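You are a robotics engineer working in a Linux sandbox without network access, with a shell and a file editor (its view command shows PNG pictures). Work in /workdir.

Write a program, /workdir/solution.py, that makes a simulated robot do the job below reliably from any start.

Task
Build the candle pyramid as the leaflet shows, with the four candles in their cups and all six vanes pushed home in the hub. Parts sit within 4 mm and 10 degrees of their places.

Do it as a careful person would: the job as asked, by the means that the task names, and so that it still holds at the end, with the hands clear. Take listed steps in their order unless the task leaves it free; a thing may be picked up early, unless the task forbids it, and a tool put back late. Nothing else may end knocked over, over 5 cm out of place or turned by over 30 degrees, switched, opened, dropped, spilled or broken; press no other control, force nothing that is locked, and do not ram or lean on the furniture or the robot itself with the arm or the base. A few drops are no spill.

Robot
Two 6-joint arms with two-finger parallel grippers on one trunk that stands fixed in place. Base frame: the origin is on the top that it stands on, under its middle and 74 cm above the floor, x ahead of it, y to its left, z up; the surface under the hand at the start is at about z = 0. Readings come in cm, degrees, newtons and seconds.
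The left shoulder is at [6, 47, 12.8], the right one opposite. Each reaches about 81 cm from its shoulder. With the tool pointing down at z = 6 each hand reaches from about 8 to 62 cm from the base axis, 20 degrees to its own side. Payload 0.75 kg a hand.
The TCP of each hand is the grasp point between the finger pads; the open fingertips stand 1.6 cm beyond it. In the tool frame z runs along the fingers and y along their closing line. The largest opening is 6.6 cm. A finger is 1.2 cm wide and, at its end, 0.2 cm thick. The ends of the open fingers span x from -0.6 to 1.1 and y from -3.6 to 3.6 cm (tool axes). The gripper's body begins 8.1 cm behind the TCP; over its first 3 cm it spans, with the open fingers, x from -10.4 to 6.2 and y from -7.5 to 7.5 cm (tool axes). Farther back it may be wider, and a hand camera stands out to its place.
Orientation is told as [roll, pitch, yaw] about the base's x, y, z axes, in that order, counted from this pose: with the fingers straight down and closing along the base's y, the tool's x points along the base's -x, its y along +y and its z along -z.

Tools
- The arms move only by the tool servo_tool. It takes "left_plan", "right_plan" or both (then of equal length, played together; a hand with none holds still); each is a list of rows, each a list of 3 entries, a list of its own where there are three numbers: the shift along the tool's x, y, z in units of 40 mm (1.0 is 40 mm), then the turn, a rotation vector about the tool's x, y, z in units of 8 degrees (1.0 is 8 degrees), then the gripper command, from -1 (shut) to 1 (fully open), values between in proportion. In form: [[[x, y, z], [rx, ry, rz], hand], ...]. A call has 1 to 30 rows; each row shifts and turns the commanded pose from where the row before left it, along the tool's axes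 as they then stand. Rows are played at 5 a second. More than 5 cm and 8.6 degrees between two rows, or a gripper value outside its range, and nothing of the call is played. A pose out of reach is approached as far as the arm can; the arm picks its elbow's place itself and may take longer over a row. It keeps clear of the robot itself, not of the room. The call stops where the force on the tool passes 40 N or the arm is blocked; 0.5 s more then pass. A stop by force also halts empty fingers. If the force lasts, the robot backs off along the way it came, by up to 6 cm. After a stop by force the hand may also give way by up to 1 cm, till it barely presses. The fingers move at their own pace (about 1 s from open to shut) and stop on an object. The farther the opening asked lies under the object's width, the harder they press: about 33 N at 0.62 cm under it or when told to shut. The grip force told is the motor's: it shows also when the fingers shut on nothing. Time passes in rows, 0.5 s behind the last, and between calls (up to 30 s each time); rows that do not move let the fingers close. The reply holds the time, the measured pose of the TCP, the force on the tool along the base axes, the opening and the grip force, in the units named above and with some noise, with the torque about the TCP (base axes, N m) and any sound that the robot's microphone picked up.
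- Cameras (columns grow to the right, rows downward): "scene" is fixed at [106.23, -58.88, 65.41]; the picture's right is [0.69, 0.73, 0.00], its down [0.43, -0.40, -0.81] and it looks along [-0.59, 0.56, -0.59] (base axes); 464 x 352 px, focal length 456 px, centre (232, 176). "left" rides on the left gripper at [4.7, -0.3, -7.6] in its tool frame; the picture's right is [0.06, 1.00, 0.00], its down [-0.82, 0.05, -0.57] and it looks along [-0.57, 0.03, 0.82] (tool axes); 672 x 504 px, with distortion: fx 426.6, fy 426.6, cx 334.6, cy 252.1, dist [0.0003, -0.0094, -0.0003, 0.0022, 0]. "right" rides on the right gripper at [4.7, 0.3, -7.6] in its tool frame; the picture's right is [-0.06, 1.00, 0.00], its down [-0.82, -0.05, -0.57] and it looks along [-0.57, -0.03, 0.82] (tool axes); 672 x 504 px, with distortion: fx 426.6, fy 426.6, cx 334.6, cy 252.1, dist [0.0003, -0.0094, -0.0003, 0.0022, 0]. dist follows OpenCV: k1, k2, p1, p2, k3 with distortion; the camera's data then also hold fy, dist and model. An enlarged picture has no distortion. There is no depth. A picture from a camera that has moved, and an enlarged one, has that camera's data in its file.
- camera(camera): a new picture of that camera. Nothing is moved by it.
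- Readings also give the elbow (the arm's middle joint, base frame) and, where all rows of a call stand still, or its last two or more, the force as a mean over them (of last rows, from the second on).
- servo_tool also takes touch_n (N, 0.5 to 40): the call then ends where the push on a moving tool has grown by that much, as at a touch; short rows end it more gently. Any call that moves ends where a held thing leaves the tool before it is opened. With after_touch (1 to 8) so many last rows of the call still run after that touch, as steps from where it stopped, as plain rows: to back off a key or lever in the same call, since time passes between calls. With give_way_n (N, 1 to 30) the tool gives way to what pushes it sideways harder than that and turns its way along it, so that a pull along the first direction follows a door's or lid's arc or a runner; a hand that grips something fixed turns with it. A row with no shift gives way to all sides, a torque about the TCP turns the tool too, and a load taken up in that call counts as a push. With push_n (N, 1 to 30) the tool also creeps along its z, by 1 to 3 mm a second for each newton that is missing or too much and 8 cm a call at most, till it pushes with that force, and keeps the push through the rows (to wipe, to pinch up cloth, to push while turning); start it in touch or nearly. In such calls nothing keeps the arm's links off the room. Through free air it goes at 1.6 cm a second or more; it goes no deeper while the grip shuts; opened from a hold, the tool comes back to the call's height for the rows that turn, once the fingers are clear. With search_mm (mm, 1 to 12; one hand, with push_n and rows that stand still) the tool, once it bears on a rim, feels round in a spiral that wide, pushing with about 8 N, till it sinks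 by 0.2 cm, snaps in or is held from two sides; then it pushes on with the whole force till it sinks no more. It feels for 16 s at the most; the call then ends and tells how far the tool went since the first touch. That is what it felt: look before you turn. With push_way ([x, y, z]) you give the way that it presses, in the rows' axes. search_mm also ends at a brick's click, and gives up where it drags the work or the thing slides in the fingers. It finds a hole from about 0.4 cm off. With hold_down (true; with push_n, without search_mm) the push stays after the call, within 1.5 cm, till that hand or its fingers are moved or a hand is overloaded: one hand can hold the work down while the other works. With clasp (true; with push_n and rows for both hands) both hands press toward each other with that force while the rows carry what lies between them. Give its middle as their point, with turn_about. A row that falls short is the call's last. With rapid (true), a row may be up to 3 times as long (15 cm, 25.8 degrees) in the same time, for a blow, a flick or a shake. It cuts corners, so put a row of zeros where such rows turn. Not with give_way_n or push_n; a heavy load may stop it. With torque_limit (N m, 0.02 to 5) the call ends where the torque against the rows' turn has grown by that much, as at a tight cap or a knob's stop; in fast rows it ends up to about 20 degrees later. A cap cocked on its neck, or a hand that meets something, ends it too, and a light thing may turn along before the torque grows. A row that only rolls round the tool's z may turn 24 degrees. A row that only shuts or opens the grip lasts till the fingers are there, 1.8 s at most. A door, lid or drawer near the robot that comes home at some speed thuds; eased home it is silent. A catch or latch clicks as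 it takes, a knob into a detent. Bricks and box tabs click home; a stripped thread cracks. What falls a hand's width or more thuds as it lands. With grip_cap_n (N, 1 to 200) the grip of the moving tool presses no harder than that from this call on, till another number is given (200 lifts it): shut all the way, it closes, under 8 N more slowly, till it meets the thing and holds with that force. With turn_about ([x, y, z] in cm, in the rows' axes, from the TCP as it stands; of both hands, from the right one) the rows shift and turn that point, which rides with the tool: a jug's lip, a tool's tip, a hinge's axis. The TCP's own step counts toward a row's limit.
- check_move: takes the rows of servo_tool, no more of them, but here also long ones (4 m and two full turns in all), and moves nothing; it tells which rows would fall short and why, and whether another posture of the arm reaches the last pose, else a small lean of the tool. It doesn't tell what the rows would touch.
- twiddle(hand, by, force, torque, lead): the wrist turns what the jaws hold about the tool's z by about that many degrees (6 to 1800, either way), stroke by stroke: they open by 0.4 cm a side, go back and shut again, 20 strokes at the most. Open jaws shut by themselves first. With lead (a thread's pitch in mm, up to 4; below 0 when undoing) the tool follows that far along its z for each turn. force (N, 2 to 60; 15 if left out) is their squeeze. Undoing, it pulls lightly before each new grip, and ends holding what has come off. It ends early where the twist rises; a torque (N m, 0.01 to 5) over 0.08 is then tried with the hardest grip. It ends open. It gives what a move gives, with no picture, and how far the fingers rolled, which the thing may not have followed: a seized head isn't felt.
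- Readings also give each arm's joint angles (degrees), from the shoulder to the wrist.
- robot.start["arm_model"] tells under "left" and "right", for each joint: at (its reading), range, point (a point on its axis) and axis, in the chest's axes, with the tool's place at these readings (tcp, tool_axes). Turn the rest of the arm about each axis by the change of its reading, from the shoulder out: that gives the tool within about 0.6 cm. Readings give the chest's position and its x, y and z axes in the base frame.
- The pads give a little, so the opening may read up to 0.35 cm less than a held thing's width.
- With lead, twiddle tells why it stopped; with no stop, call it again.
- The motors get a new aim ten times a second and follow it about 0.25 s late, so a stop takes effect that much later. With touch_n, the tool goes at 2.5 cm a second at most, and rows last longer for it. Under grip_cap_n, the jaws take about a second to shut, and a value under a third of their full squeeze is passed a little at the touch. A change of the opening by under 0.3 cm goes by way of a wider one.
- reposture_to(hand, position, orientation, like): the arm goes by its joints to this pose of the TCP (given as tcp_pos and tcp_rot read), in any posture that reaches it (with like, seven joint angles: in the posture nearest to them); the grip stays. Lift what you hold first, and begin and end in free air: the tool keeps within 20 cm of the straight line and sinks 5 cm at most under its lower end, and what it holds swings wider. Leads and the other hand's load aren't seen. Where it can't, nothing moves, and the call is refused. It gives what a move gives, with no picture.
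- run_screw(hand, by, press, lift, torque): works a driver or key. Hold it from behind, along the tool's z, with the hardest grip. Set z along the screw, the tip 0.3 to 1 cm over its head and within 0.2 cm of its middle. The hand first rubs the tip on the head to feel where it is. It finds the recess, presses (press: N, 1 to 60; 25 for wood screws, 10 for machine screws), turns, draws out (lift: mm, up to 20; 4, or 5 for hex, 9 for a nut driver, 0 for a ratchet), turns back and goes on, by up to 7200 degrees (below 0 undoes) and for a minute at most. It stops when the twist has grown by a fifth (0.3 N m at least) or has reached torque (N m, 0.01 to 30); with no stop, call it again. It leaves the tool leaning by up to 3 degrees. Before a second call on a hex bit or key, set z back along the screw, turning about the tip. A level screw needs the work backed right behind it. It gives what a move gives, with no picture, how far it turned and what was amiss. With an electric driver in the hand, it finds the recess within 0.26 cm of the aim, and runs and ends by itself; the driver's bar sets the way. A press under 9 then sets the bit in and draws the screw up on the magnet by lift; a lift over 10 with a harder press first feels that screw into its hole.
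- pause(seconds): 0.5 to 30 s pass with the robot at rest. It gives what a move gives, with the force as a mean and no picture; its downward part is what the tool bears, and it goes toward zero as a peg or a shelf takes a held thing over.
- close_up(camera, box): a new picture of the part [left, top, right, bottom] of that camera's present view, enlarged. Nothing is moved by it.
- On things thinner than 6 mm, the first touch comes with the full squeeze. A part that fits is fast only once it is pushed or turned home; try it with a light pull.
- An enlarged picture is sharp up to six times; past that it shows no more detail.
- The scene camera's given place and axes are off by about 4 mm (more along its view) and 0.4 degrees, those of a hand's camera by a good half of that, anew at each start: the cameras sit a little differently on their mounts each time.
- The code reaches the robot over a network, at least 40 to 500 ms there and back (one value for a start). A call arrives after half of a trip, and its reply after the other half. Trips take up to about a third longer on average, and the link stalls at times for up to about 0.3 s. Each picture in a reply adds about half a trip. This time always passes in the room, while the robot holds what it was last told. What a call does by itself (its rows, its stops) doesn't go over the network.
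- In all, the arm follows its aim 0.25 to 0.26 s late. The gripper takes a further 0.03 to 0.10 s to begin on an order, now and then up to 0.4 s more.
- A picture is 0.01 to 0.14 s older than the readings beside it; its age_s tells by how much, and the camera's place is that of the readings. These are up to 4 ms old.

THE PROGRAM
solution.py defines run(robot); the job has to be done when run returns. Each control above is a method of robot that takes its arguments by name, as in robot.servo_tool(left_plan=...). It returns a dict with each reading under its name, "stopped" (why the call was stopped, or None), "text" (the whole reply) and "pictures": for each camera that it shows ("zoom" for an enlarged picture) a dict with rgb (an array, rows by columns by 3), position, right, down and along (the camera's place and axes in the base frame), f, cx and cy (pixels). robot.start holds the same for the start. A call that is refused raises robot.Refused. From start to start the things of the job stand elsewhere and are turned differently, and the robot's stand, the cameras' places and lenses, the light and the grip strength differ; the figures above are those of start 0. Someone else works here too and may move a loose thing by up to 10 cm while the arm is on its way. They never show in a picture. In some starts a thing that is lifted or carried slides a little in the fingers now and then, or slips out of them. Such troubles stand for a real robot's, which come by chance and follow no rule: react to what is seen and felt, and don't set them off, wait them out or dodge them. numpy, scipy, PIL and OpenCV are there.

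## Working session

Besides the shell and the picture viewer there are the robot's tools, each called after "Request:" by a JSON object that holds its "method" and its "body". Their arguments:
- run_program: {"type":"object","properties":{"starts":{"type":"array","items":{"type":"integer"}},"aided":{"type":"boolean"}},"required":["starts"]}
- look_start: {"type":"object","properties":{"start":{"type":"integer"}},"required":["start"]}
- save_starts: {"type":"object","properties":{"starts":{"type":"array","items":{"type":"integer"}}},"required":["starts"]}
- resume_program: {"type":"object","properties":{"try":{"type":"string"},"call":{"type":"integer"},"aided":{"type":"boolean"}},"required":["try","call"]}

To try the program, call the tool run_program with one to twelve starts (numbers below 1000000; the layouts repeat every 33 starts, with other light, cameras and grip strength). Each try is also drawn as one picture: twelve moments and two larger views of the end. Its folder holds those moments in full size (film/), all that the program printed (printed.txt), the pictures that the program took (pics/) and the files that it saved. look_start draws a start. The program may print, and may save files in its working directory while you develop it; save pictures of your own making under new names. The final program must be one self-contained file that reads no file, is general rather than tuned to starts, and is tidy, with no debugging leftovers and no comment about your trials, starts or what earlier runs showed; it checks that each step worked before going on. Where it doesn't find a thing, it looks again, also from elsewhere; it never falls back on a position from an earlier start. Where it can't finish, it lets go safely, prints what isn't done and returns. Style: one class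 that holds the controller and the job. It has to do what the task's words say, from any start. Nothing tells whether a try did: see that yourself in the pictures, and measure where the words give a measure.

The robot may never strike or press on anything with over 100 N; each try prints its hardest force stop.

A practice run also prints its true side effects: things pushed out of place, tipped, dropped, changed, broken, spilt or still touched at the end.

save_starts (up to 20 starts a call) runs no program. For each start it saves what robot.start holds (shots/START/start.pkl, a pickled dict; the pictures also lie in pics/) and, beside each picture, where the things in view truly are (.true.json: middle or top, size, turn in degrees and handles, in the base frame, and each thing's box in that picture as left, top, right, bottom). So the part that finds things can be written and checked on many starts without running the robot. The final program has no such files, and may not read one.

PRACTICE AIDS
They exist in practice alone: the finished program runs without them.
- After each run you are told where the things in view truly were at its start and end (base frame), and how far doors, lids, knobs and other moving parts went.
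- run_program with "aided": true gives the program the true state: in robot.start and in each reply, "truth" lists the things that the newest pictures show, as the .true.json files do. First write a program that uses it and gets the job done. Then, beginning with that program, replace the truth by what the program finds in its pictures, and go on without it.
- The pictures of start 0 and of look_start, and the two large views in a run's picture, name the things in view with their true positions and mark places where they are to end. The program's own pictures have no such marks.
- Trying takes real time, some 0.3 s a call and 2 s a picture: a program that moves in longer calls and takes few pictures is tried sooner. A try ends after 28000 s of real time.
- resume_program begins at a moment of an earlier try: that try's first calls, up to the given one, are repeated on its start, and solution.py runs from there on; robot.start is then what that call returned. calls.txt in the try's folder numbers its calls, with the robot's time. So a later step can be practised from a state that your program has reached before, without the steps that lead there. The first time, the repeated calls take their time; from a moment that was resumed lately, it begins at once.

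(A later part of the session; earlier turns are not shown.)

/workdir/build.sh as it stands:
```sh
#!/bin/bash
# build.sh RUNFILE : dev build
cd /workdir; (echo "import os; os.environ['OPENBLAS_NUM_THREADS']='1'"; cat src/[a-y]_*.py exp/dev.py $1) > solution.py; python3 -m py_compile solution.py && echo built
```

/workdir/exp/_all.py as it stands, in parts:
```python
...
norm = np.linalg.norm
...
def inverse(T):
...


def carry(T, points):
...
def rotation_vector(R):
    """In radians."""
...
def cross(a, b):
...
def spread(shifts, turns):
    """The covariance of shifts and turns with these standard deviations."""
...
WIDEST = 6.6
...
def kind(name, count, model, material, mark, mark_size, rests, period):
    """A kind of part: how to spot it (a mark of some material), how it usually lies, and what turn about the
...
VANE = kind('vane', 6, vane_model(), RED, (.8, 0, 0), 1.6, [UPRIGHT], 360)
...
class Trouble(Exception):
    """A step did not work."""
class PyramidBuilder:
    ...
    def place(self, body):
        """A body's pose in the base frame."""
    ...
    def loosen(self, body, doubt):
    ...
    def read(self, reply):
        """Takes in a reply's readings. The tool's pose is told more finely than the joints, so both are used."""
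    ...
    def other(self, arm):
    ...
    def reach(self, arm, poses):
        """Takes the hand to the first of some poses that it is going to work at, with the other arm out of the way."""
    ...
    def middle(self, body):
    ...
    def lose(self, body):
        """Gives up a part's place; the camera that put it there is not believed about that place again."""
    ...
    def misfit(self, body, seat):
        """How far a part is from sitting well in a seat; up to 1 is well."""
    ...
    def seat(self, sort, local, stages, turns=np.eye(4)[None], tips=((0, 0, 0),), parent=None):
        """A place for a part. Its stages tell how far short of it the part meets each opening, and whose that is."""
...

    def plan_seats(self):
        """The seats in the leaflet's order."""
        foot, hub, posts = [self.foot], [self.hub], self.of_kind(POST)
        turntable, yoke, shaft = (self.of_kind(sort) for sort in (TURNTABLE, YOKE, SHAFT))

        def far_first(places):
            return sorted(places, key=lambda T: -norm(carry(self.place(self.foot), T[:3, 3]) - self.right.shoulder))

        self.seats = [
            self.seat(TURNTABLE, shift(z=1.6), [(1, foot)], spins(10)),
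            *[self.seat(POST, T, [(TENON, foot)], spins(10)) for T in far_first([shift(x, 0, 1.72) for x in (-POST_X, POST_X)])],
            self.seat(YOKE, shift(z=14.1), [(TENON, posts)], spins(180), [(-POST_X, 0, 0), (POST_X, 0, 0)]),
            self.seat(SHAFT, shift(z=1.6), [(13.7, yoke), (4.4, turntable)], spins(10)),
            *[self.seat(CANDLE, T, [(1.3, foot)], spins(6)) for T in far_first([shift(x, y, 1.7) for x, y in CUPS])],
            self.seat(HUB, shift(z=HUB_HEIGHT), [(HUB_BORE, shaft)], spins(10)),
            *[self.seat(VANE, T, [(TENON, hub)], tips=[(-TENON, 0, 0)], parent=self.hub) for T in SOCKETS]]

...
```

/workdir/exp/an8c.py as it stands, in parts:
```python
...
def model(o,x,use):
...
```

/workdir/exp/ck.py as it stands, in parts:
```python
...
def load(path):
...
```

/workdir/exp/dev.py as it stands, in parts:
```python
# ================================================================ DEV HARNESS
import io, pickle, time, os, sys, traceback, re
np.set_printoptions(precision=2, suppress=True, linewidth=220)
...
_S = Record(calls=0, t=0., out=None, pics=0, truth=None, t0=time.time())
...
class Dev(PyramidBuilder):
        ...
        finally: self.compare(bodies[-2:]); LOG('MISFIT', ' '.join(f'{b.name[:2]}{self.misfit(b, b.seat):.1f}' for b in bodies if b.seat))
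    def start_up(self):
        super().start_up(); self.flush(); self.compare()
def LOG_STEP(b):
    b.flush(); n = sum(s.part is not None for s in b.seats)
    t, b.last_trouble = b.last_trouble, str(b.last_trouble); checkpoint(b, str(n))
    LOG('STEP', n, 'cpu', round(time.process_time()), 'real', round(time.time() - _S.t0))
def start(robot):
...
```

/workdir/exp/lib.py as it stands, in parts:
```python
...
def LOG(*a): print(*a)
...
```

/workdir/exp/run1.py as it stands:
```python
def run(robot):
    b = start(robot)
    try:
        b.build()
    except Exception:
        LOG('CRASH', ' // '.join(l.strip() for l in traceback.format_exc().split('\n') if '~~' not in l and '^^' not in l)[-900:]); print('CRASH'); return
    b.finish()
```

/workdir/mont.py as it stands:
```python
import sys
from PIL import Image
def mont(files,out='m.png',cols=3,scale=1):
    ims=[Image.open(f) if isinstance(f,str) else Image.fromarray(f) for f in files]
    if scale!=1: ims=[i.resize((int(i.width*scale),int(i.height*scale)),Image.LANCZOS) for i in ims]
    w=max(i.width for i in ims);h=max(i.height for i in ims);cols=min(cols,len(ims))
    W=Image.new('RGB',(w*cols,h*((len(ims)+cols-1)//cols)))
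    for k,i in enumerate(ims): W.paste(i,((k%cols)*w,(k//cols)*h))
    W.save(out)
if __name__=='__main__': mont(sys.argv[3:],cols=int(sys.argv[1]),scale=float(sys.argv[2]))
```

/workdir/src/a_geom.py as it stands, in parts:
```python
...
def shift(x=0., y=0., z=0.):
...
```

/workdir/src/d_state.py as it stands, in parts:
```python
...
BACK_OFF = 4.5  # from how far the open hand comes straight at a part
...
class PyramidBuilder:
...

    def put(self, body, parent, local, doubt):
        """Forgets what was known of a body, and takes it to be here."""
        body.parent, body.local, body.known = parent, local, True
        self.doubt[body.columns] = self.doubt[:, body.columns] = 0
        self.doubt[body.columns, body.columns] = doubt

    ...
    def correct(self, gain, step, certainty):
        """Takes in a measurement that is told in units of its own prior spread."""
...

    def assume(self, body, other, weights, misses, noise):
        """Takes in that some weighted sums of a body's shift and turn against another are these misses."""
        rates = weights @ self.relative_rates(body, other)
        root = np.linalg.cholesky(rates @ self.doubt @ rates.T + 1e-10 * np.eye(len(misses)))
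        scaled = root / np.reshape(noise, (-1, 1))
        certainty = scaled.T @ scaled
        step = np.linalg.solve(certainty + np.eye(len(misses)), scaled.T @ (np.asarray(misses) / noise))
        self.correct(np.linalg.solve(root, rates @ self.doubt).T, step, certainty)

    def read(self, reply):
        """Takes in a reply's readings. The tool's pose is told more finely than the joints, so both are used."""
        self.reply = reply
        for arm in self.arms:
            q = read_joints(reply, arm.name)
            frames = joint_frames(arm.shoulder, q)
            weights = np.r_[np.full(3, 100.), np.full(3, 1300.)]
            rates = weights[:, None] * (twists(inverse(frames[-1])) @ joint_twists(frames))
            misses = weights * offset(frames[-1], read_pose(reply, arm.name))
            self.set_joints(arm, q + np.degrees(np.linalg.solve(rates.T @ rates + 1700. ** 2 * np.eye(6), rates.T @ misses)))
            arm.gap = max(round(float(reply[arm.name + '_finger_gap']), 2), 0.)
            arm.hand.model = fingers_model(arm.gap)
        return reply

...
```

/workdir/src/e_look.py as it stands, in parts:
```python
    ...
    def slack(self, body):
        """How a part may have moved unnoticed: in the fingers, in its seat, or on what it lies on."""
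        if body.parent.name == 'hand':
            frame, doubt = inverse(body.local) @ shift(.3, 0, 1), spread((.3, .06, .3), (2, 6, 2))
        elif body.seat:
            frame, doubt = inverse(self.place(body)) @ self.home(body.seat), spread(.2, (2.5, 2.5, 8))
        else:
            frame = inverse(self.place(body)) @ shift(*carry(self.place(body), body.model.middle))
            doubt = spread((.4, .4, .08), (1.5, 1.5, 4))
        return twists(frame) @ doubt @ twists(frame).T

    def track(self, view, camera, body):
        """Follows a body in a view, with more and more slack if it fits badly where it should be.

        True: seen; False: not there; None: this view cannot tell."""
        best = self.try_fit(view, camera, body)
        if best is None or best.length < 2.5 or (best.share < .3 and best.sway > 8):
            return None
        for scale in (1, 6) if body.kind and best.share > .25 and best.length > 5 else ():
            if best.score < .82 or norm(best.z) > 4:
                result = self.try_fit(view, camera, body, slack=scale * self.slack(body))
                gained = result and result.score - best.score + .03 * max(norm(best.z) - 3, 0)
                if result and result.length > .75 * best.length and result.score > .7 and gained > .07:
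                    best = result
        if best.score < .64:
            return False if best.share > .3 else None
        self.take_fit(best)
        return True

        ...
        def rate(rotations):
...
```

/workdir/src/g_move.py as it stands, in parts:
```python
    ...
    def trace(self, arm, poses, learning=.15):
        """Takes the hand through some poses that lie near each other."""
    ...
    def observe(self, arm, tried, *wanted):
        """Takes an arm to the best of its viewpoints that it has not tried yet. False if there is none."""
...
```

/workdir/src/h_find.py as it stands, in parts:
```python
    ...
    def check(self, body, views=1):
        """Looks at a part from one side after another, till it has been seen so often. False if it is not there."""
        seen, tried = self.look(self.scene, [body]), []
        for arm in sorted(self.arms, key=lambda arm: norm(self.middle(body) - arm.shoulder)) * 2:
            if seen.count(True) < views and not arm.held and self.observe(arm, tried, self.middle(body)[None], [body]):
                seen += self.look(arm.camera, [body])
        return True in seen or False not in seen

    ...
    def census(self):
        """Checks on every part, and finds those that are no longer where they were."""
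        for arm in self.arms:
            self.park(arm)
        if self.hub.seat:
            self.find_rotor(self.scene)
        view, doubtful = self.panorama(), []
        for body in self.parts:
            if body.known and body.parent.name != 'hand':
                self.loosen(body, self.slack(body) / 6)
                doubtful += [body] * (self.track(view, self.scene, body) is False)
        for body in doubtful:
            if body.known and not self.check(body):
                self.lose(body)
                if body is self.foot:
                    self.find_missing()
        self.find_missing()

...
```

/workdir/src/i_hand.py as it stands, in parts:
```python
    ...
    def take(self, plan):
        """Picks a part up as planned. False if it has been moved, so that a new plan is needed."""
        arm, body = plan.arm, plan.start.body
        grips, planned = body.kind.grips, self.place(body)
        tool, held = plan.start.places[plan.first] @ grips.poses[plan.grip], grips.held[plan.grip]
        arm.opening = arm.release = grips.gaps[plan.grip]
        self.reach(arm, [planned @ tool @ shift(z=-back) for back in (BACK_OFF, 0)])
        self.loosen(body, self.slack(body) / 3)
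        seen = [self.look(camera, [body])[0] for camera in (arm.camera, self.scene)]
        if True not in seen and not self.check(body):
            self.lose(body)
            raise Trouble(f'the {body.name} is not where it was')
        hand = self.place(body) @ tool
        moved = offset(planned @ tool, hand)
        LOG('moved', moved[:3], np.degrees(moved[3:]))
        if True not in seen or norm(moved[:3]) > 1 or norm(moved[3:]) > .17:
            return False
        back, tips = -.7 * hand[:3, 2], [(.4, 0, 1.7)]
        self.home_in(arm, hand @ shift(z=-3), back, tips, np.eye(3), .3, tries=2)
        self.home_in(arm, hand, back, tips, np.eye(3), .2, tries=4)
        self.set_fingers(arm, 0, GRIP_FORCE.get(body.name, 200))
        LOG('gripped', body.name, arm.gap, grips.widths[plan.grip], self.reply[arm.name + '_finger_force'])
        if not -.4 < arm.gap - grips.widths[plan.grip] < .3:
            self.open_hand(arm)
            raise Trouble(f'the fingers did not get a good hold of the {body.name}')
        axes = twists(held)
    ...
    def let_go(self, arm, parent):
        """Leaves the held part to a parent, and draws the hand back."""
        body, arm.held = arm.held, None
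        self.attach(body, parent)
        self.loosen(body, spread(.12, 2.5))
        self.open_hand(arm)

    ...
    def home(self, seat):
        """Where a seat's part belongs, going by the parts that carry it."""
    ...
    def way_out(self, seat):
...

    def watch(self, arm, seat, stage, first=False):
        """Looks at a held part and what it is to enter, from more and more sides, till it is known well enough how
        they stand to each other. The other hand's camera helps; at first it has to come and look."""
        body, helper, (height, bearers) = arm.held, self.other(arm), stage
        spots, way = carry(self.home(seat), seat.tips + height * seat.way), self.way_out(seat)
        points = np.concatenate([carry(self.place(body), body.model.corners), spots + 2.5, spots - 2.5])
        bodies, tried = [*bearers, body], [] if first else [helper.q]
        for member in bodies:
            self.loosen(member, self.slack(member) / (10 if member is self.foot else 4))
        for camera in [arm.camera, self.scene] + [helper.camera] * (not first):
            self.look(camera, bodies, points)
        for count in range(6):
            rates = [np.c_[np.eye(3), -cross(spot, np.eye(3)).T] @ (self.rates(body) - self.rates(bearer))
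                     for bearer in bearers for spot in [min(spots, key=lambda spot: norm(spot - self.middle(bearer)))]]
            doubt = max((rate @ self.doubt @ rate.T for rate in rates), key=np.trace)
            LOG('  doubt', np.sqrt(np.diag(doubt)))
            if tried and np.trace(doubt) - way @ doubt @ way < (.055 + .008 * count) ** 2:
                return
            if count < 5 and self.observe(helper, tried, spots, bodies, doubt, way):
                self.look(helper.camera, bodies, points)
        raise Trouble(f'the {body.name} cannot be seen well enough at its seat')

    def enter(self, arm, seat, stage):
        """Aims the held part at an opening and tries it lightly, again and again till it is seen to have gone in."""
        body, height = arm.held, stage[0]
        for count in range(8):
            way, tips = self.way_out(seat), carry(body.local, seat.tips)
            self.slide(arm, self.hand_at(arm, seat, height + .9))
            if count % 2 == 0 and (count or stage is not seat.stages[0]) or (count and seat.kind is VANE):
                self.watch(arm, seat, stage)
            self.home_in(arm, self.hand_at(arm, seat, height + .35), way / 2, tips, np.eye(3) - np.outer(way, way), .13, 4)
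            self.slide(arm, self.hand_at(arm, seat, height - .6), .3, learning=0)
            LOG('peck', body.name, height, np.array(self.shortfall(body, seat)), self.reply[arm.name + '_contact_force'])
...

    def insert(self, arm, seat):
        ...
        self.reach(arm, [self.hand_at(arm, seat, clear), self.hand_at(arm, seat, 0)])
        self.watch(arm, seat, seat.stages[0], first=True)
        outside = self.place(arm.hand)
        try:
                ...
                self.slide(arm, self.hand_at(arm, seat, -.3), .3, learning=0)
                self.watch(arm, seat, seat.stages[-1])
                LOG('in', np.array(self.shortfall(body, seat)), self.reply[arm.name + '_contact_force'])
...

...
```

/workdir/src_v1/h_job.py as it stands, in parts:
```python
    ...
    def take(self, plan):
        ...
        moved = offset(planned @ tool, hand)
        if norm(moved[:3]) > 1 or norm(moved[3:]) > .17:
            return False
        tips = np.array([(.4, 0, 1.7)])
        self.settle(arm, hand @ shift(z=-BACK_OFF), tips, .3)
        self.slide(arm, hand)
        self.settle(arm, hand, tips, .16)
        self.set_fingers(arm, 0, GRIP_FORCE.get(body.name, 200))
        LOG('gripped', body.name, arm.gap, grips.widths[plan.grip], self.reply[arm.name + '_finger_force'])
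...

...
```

```bash
cd /workdir; cat > /tmp/e1.py <<'E'
import re
def sub(f,a,b,n=1):
    s=open(f).read(); assert s.count(a)>=1,(f,a); open(f,'w').write(s.replace(a,b,n))
E
cat > /tmp/p1.py <<'E'
exec(open('/tmp/e1.py').read())
sub('src/e_look.py',"for scale in (1, 6) if body.kind","for scale in (.15, 1, 6) if body.kind")
sub('src/e_look.py',"self.home(body.seat), spread(.2, (2.5, 2.5, 8))","self.home(body.seat), spread((.2, .2, .12), (2.5, 2.5, 8))")
s=open('src/i_hand.py').read()
a=s.index("    def watch(");b=s.index("    def enter(")
s=s[:a]+'''    def watch(self, arm, seat, stage, within, first=False):
        """Looks at a held part and what it is to enter, from more and more sides, till it is known to about within
        how they stand to each other. The other hand's camera helps; at first it has to come and look."""
        body, helper, (height, bearers) = arm.held, self.other(arm), stage
        spots, way = carry(self.home(seat), seat.tips + height * seat.way), self.way_out(seat)
        points = np.concatenate([carry(self.place(body), body.model.corners), spots + 2.5, spots - 2.5])
        bodies, tried = [*bearers, body], [] if first else [helper.q]

        def look(*cameras):
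            for camera in cameras:
                self.look(camera, bodies, points)
            rates = [np.c_[np.eye(3), -cross(spot, np.eye(3)).T] @ (self.rates(body) - self.rates(bearer))
                     for bearer in bearers for spot in [min(spots, key=lambda spot: norm(spot - self.middle(bearer)))]]
            return max((rate @ self.doubt @ rate.T for rate in rates), key=np.trace)

        for member in bodies:
            self.loosen(member, self.slack(member) / (10 if member is self.foot else 4))
        doubt = look(arm.camera, self.scene, *[helper.camera] * (not first))
        for count in range(4):
            LOG('  doubt', np.sqrt(np.diag(doubt)))
            along = way @ doubt @ way
            if tried and max(np.trace(doubt) - along, 2 * along) < (within * (1 + count / 3)) ** 2:
                return
            if self.observe(helper, tried, spots, bodies, doubt, way):
                before, doubt = doubt, look(helper.camera)
                if np.trace(doubt) > 1.5 * np.trace(before):
                    doubt = look(arm.camera, self.scene)
        LOG('  doubt!', np.sqrt(np.diag(doubt)))
        if np.trace(doubt) > .4 ** 2:
            raise Trouble(f'the {body.name} cannot be seen well enough at its seat')

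'''+s[b:]
open('src/i_hand.py','w').write(s)
sub('src/i_hand.py',"""                self.watch(arm, seat, stage)
            self.home_in""","""                self.watch(arm, seat, stage, .05 if count else .065)
            self.home_in""")
sub('src/i_hand.py',"""                self.watch(arm, seat, stage)
                LOG('seen'""","""                self.watch(arm, seat, stage, .16)
                LOG('seen'""")
sub('src/i_hand.py',"seat.stages[0], first=True)","seat.stages[0], .06, first=True)")
sub('src/i_hand.py',"self.watch(arm, seat, seat.stages[-1])","self.watch(arm, seat, seat.stages[-1], .16)")
sub('src/g_move.py',"""                body, arm.held = arm.held, None
                self.lose(body)
""","""                body, arm.held, arm.opening, arm.adrift = arm.held, None, arm.release, True
                self.lose(body)
                for _ in range(2):
                    self.read(self.robot.servo_tool(**{arm.name + '_plan': [[[0] * 3, [0] * 3, 2 * arm.opening / WIDEST - 1]]}))
""")
E
python3 /tmp/p1.py; cat > exp/mis.py <<'E'
from ck import *
for f in sys.argv[1:]:
    b=load(f)
    for s in b.seats:
        if s.part: 
            T=inverse(b.home(s))@b.place(s.part); print(s.kind.name, round(b.misfit(s.part,s),2), T[:3,3], np.degrees(rotation_vector(T)))
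E
cd exp; python3 mis.py ../runs/026_start2/ck_0493_4.pkl $(ls ../runs/026_start19/ck_* | tail -1); cat lib.py
```

```text
turntable 0.25 [-0.08 -0.05 -0.01] [-0.92 -0.46  0.89]
post 0.12 [0.03 0.03 0.01] [0.25 0.26 1.72]
post 0.7 [-0.12 -0.08 -0.2 ] [ 0.38 -1.06  4.86]
yoke 1.12 [-0.12  0.17  0.04] [ 0.26 -1.    1.71]
turntable 0.19 [-0.    0.06  0.03] [-0.36  0.31  0.91]
post 0.37 [ 0.04  0.02 -0.12] [-0.16  0.39  1.56]
post 0.2 [ 0.03 -0.02 -0.06] [-0.14 -0.38 -2.51]
yoke 0.45 [ 0.05 -0.13  0.07] [ 0.18 -0.05 -0.09]
shaft 1.19 [ 0.05  0.02 -0.42] [-0.13 -0.19 17.76]
candle 0.09 [-0.01 -0.03 -0.01] [-0.03 -0.33  2.28]
candle 0.16 [ 0.04 -0.03 -0.03] [-0.36 -0.14  0.1 ]
candle 0.31 [-0.1   0.01 -0.06] [-0.44  0.52 -5.16]
candle 0.3 [-0.1   0.01 -0.04] [0.08 0.66 0.19]
import glob,sys,pickle,time,os
os.environ['OPENBLAS_NUM_THREADS']='1'
sys.path.insert(0,'/workdir')
def LOG(*a): print(*a)
def LOG_STEP(b): pass
exec(compile(''.join(open(f).read() for f in sorted(glob.glob('/workdir/src/[a-y]_*.py'))),'/workdir/exp/_all.py','exec'))
open('/workdir/exp/_all.py','w').write(''.join(open(f).read() for f in sorted(glob.glob('/workdir/src/[a-y]_*.py'))))
np.set_printoptions(precision=2,suppress=True,linewidth=200)
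from mont import mont
def draw(view,placed,scale=1,slices=None,color=(0,255,255)):
    im=cv2.resize(view.rgb,None,fx=scale,fy=scale,interpolation=cv2.INTER_CUBIC)
    sl=slices or gather_slices(placed)
    for m,T in placed:
        e=edge_points(view,m,T,sl,1500,4/scale)
        if e is None: continue
        for u,o in zip(project(view,carry(T,e.local)),e.outline):
            u=(u+.5)*scale-.5;im[min(int(round(u[1])),im.shape[0]-1),min(int(round(u[0])),im.shape[1]-1)]=color if o else (255,0,255)
    return im
NAME={'pyramid foot':'foot','tree turntable':'turntable','turned post':'post','pyramid yoke':'yoke','brass shaft':'shaft','small beeswax candle':'candle','vane hub':'hub','pyramid vane':'vane'}
```

```bash
cd /workdir; awk '/^\[(13[3-9]|1[4-8][0-9]) /' runs/026_start19/log.txt | grep -v "doubt" | cut -c1-250;  d=runs/026_start19/ov; python3 mont.py 4 0.75 $d/0150_right.jpg $d/0151_scene.jpg $d/0154*.jpg $d/0156*.jpg $d/0164*.jpg $d/0165*.jpg $d/0174*.jpg $d/0175*.jpg; grep -c assume src/*
```

```text
[133 262s]   look right f427 post?.91/z.5/s1.0 post+.87/z1.9/s.9
[133 262s] TRUTH post [59.0, -10.9, 10.0] t180 d[-0.24  0.36  0.1 ] | post [48.5, -4.3, 10.0] t180 d[-0.26  0.31  0.1 ] | 
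[133 262s] MISFIT tu0.1 po0.2 po0.1
[133 262s] STEP 3 cpu 62 real 570
[133 262s] TROUBLE no hand can bring the yoke to its seat
[133 262s] STEP 3 cpu 70 real 579
[147 283s]   look scene f416 foot+.90/z.3/s.6 turn+.95/z.5/s.5 post+.94/z.7/s.6 post+.93/z.6/s.6 yoke+.72>>.88/z4.0/s.9 shaf+.91/z.6/s.9 cand+.89/z1.0/s.7 cand+.84/z.6/s.7 cand+.88/z.6/s.8 cand+.79>>.87/z.3/s.5 hub+.86/z1.3/s.6 vane+.94/z.6/s.9 vane+
[147 283s] STEP 3 cpu 72 real 610
[147 283s] plan yoke right 13.46 relay
[150 308s]   look right f427 yoke-.37/z2.5/s.8
[151 308s]   look scene f2329 yoke-.56/z.5/s.9
[152 308s]   look scene f2329 yoke-.56/z.4/s.9
[154 316s]   look right f1038 yoke+.93>>.93/z3.7/s.8
[154 316s] moved [0.39 0.09 0.1 ] [  7.84  -6.68 -10.04]
[154 316s] STEP 3 cpu 84 real 653
[154 316s] plan yoke right 8.61 relay
[156 330s]   look right f427 yoke+.66/z.7/s.7
[157 330s]   look scene f2382 yoke+.93/z2.0/s.9
[157 330s] moved [-0.07  0.01  0.03] [ 0.19  0.09 -0.19]
[158 333s]   home_in [-0.28  0.09 -0.21]
[160 336s]   home_in [-0.14 -0.07 -0.13]
[161 338s]   home_in [ 0.   -0.03 -0.09]
[162 339s] gripped yoke 2.27 2.4 32.9
[164 341s]   look right f427 yoke-.49/z3.4/s.9
[165 341s]   look scene f2176 yoke+.95/z3.5/s.9
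[168 352s]   look right f427 yoke+.65/z2.0/s.8
[169 352s]   look scene f2495 yoke+.92/z1.6/s.8
[170 355s]   home_in [0.09 0.06 0.11]
[174 360s]   look right f427 yoke-.57/z3.5/s.8
[175 360s]   look scene f2495 yoke+.93/z.7/s.8
[175 360s] STEP 3 cpu 95 real 737
[175 360s] plan yoke left 4.45 direct
[178 371s]   look left f427 yoke+.98/z1.7/s.9
[179 371s]   look scene f2495 yoke+.89/z1.3/s.8
[179 371s] moved [-0.06  0.07 -0.09] [0.18 0.15 0.07]
[180 374s]   home_in [-0.15  0.04 -0.07]
[181 376s]   home_in [0.09 0.1  0.06]
[182 377s] gripped yoke 2.26 2.4 33.4
[184 379s]   look left f427 yoke+.76/z.7/s.8
[186 385s]   look left f427 yoke+.88/z.1/s.8
[187 385s]   look scene f2310 post+.94/z.5/s.7 post+.93/z.9/s.8 yoke+.98/z1.2/s.8
[189 390s]   look right f649 post+.89/z1.2/s.8 post+.92/z1.3/s.9 yoke+.94/z1.0/s.8
[189 390s] TRUTH post [59.0, -10.9, 10.0] t180 d[-0.3   0.29  0.04] | post [48.5, -4.3, 10.0] t180 d[-0.34  0.24  0.02] | yoke [53.8, -7.5, 19.2] t0 d[-0.32  0.25  0.12] | 
src/a_geom.py:0
src/a_kin.py:0
src/a_parts.py:0
src/b_view.py:0
src/c_fit.py:0
src/d_state.py:1
src/e_look.py:0
src/f_plan.py:0
src/g_move.py:0
src/h_find.py:0
src/i_hand.py:0
src/j_job.py:0
src/z_run.py:0
```

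View /workdir/m.png

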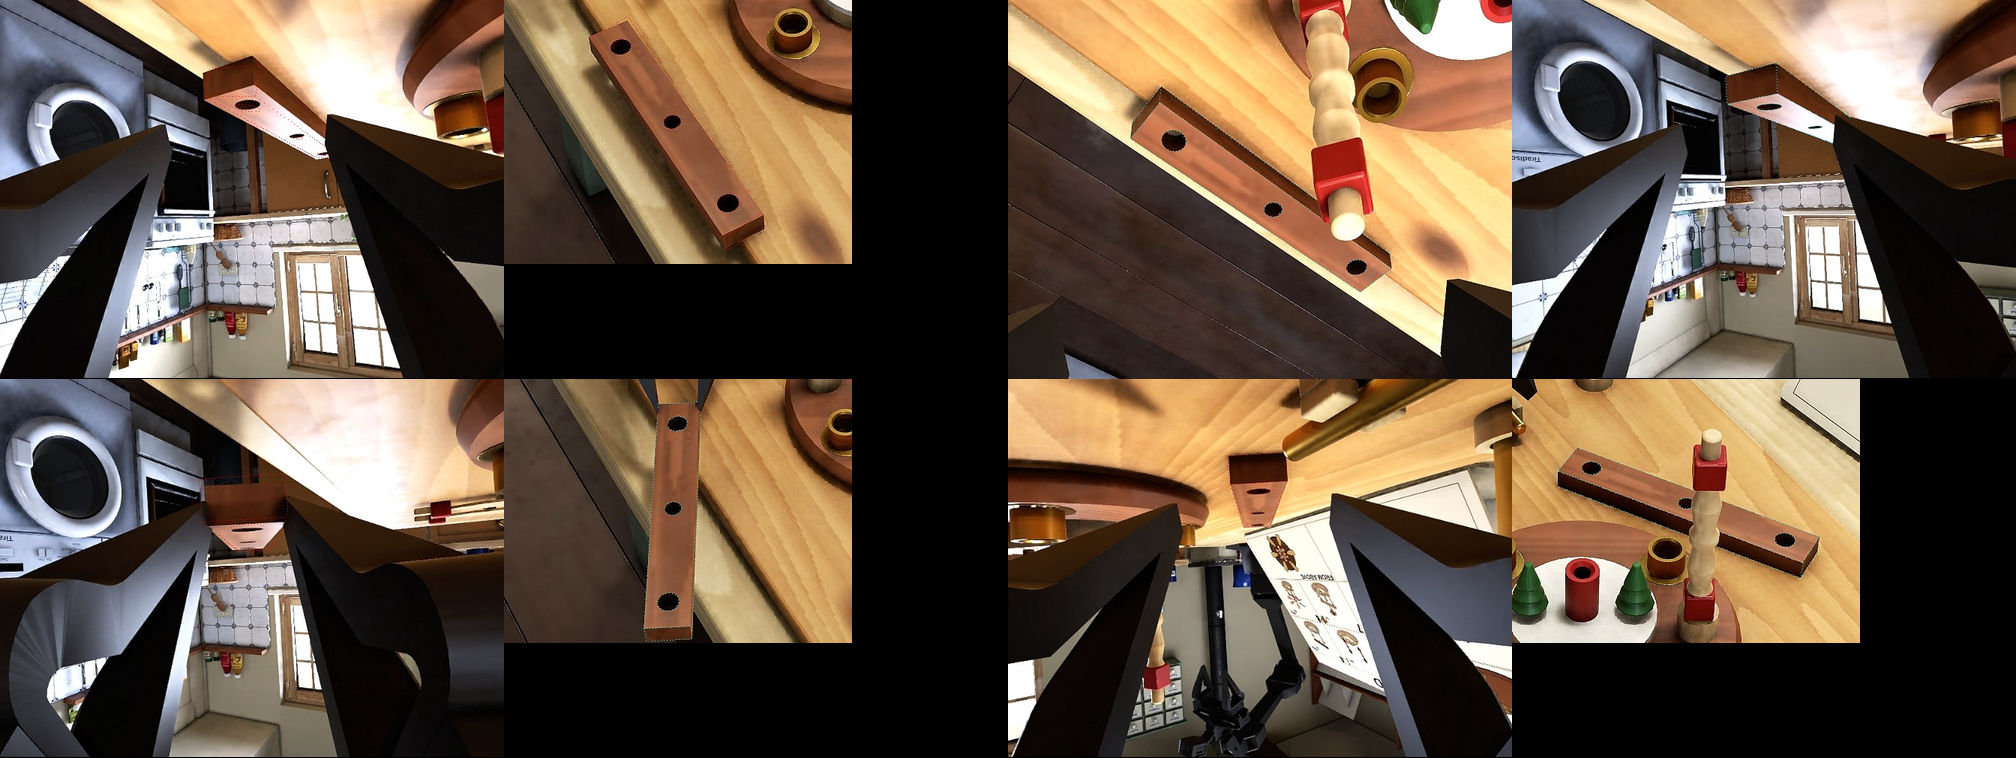

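```bash
cd /workdir; cat > /tmp/p2.py <<'E'
exec(open('/tmp/e1.py').read())
s=open('src/d_state.py').read()
a=s.index("    def assume(");b=s.index("    def read(")
s=s[:a]+'''    def assume(self, rates, miss, noise):
        """Takes in that something which changes at these rates with the filter's errors is off by miss."""
        root = np.sqrt(rates @ self.doubt @ rates)
        self.correct((self.doubt @ rates / root)[:, None], np.array([miss * root / (root ** 2 + noise ** 2)]),
                     np.array([[(root / noise) ** 2]]))

'''+s[b:]
open('src/d_state.py','w').write(s)
sub('src/d_state.py',"""    def put(self""",'''    def spot_rates(self, body, other, spot):
        """How a body moves against another at a spot, in the base frame."""
        return np.c_[np.eye(3), -cross(spot, np.eye(3)).T] @ (self.rates(body) - self.rates(other))

    def put(self''')
sub('src/i_hand.py',"""            rates = [np.c_[np.eye(3), -cross(spot, np.eye(3)).T] @ (self.rates(body) - self.rates(bearer))
                     for bearer in bearers for spot in [min(spots, key=lambda spot: norm(spot - self.middle(bearer)))]]
""","""            rates = [self.spot_rates(body, bearer, min(spots, key=lambda spot: norm(spot - self.middle(bearer))))
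                     for bearer in bearers]
""")
sub('src/i_hand.py',"self.loosen(member, self.slack(member) / (10 if member is self.foot else 4))","self.stir(member, .1 if member is self.foot else .25)")
sub('src/h_find.py',"self.loosen(body, self.slack(body) / 6)","self.stir(body, .15)")
sub('src/e_look.py',"""    def track(self""",'''    def stir(self, body, share):
        """Allows for a share of a part's slack since it was last seen. One that stands in a seat stays down in it."""
        self.loosen(body, share * self.slack(body))
        if body.seat and body.kind is not VANE:
            miss = carry(self.home(body.seat), body.model.middle) - self.middle(body)
            self.assume(self.spot_rates(body, self.foot, self.middle(body))[2], miss[2], .08)

    def track(self''')
sub('src/i_hand.py',"""        if True not in seen and not self.check(body):
            self.lose(body)
            raise Trouble(f'the {body.name} is not where it was')
""","""        if seen.count(True) <= seen.count(False) and not self.check(body):
            self.lose(body)
            raise Trouble(f'the {body.name} is not where it was')
""")
sub('src/i_hand.py',"""        if True not in seen or norm(moved[:3]) > 1 or norm(moved[3:]) > .17:
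            return False
""","""        if norm(moved[:3]) > 1 or norm(moved[3:]) > .17:
            return False
        if seen.count(True) <= seen.count(False):
            self.reach(arm, [hand @ shift(z=-back) for back in (BACK_OFF, 0)])
            self.look(arm.camera, [body])
            hand = self.place(body) @ tool
""")
sub('src/h_find.py',"""            if seen.count(True) < views and not arm.held and self.observe(arm, tried, self.middle(body)[None], [body]):
                seen += self.look(arm.camera, [body])
        return True in seen or False not in seen""","""            unsure = -3 < seen.count(True) - seen.count(False) < views
            if unsure and not arm.held and self.observe(arm, tried, self.middle(body)[None], [body]):
                seen += self.look(arm.camera, [body])
        return seen.count(True) >= seen.count(False)""")
sub('src/h_find.py','''till it has been seen so often. False if it is not there.''','''till it is seen more often than missed. False if it is not there.''')
E
python3 /tmp/p2.py; cat src/a_kin.py; grep -n "def cross" -A6 src/a_geom.py; grep -n "def twists" -A12 src/a_geom.py
```

```text
# ---------------------------------------------------------------- the arm's joints

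UPPER_ARM, ELBOW_OFFSET, FOREARM, HAND_LENGTH = 30., 5.955, 30., 19.97
JOINT_LOW = np.array([-130, -70, 23, -140, 12, -168.])
JOINT_HIGH = np.array([130, 66, 150, 140, 120, 168.])
JOINT_COMFORT = np.array([10, 8, 25, 20, 22, 12.])
FRICTION = np.array([.13, .63, .42, .15, .17, .2])  # how far a moving joint trails its command
SAG = np.array([0, .5, .48, 0, .15, 0])
JOINT_AXES = (2, 1, 1, 2, 1, 2)
JOINT_OFFSETS = np.array([(0, 0, 0), (0, 0, 0), (ELBOW_OFFSET, 0, UPPER_ARM), (0, 0, FOREARM), (0, 0, 0), (0, 0, 0)])


def joint_frames(shoulder, q):
    """The frames after each of the six joints and the tool's, for one posture or a stack of them."""
    q = np.radians(q)
    frames, T = [], shift(*shoulder)
    for k, (axis, offset) in enumerate(zip(JOINT_AXES, JOINT_OFFSETS)):
        a, b = (axis + 1) % 3, (axis + 2) % 3
        step = np.tile(shift(*offset), q.shape[:-1] + (1, 1))
        step[..., a, a] = step[..., b, b] = np.cos(q[..., k])
        step[..., b, a] = np.sin(q[..., k])
        step[..., a, b] = -step[..., b, a]
        T = T @ step
        frames.append(T)
    return frames + [T @ shift(z=HAND_LENGTH)]


def tool_pose(shoulder, q):
    return joint_frames(shoulder, q)[-1]


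def joint_twists(frames):
    """The tool's twist for one radian of each joint, as columns."""
    axes = np.array([T[:3, axis] for T, axis in zip(frames, JOINT_AXES)])
    return np.concatenate([cross(np.array([T[:3, 3] for T in frames[:6]]), axes), axes], 1).T


def joint_angles(shoulder, T):
    """The joints for one tool pose or a stack of them, elbow up and wrist bent down; NaN out of reach."""
    x, y, z = np.moveaxis(T[..., :3, 3] - HAND_LENGTH * T[..., :3, 2] - shoulder, -1, 0)
    upper, reach = np.hypot(UPPER_ARM, ELBOW_OFFSET), np.sqrt(x * x + y * y + z * z)
    reach = np.where((reach > 12) & (reach < upper + FOREARM), reach, np.nan)
    lean = np.arctan2(ELBOW_OFFSET, UPPER_ARM)
    waist = np.arctan2(y, x)
    lift = np.arctan2(np.hypot(x, y), z) - lean - np.arccos((reach ** 2 + upper ** 2 - FOREARM ** 2) / (2 * upper * reach))
    elbow = lean + np.arccos((reach ** 2 - upper ** 2 - FOREARM ** 2) / (2 * upper * FOREARM))
    c1, s1, c2, s2 = (f(angle)[..., None] for angle in (waist, lift + elbow) for f in (np.cos, np.sin))
    ahead, side = c1 * T[..., 0, :3] + s1 * T[..., 1, :3], c1 * T[..., 1, :3] - s1 * T[..., 0, :3]
    under, along = c2 * ahead - s2 * T[..., 2, :3], s2 * ahead + c2 * T[..., 2, :3]
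    roll, twist = np.arctan2(side[..., 2], under[..., 2]), np.arctan2(along[..., 1], -along[..., 0])
    return np.degrees(np.stack([waist, lift, elbow, roll, np.arccos(np.clip(along[..., 2], -1, 1)), twist], -1))


def strain(q):
    """How awkward postures are: near full stretch, a straight wrist or a joint's end. Infinite beyond those."""
    room = np.minimum(q - JOINT_LOW, JOINT_HIGH - q)
    cost = (np.maximum(1 - room / JOINT_COMFORT, 0) ** 2).sum(-1) * 3 + (q[..., 3] / 90) ** 2 + (q[..., 5] / 250) ** 2
    return np.where((room > 0).all(-1), cost, np.inf)


def lag(q, way):
    """How far joints that have moved this way rest from their commands: below for weight, behind for friction."""
    lever = np.sin(np.radians(q[1] + 11)) * np.eye(6)[1]
    return SAG + .88 * lever - way * (FRICTION + .3 * lever)


def travel(change):
    """About how far the hand's parts go with a change of the joints."""
    return norm(np.radians(change) * (60, 60, 45, 16, 22, 12))


def read_pose(reply, hand):
    roll, pitch, yaw = reply[hand + '_tcp_rot']
    return pose(turn(EZ, yaw) @ turn(EY, pitch) @ turn(EX, roll) @ np.diag([-1., 1, -1]), reply[hand + '_tcp_pos'])


def told_turn(T):
    """Roll, pitch and yaw as the readings tell them."""
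    R = T[:3, :3] @ np.diag([-1., 1, -1])
    return [heading((R[2, 2], R[2, 1])), float(np.degrees(-np.arcsin(R[2, 0]))), heading(R[:, 0])]


def read_joints(reply, hand):
    """The six joint angles, the left arm's counted the same way round as the right arm's."""
    mirror = -1 if hand == 'left' else 1
    return np.array(reply[hand + '_joint angles'], float)[[0, 1, 3, 4, 5, 6]] * [mirror, 1, 1, mirror, 1, mirror]
73:def cross(a, b):
74-    return a[..., [1, 2, 0]] * b[..., [2, 0, 1]] - a[..., [2, 0, 1]] * b[..., [1, 2, 0]]
75-
76-
77-def twists(T):
78-    """Maps a small shift and turn in T's own axes to a twist about the base's origin."""
79-    R = T[:3, :3]
77:def twists(T):
78-    """Maps a small shift and turn in T's own axes to a twist about the base's origin."""
79-    R = T[:3, :3]
80-    A = np.zeros((6, 6))
81-    A[:3, :3] = A[3:, 3:] = R
82-    A[:3, 3:] = cross(T[:3, 3], R.T).T
83-    return A
84-
85-
86-def spread(shifts, turns):
87-    """The covariance of shifts and turns with these standard deviations."""
88-    return np.diag(np.r_[np.broadcast_to(shifts, 3), np.radians(np.broadcast_to(turns, 3))] ** 2)
89-
```

```bash
cd /workdir; python3 - <<'E'
exec(open('/tmp/e1.py').read())
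sub('exp/dev.py',"'real', round(time.time() - _S.t0))","'real', round(time.time() - _S.t0), 'MB', resource.getrusage(0).ru_maxrss // 1024)")
sub('exp/dev.py',"import io, pickle,","import resource, io, pickle,")
sub('exp/dev.py',"    def start_up(self):","    def plan_seats(self):\n        super().plan_seats(); self.seats = [s for s in self.seats if s.kind.name not in SKIP]\n    def start_up(self):")
E
(echo "SKIP = ('candle',)"; cat exp/run1.py) > exp/run2.py; sed -i '1i SKIP = ()' exp/run1.py; ./build.sh exp/run2.py; cd exp; timeout 300 python3 seq.py 0
```

```text
built
0 tuR0 poR2 poR2 yoL1k0 shR3 caR0> caL2 caR0 caR1 caR0 huR1 vaL0 vaL1 -60 vaL0 -60 vaL0 -60 vaL0 -50 vaL0 35s 
```

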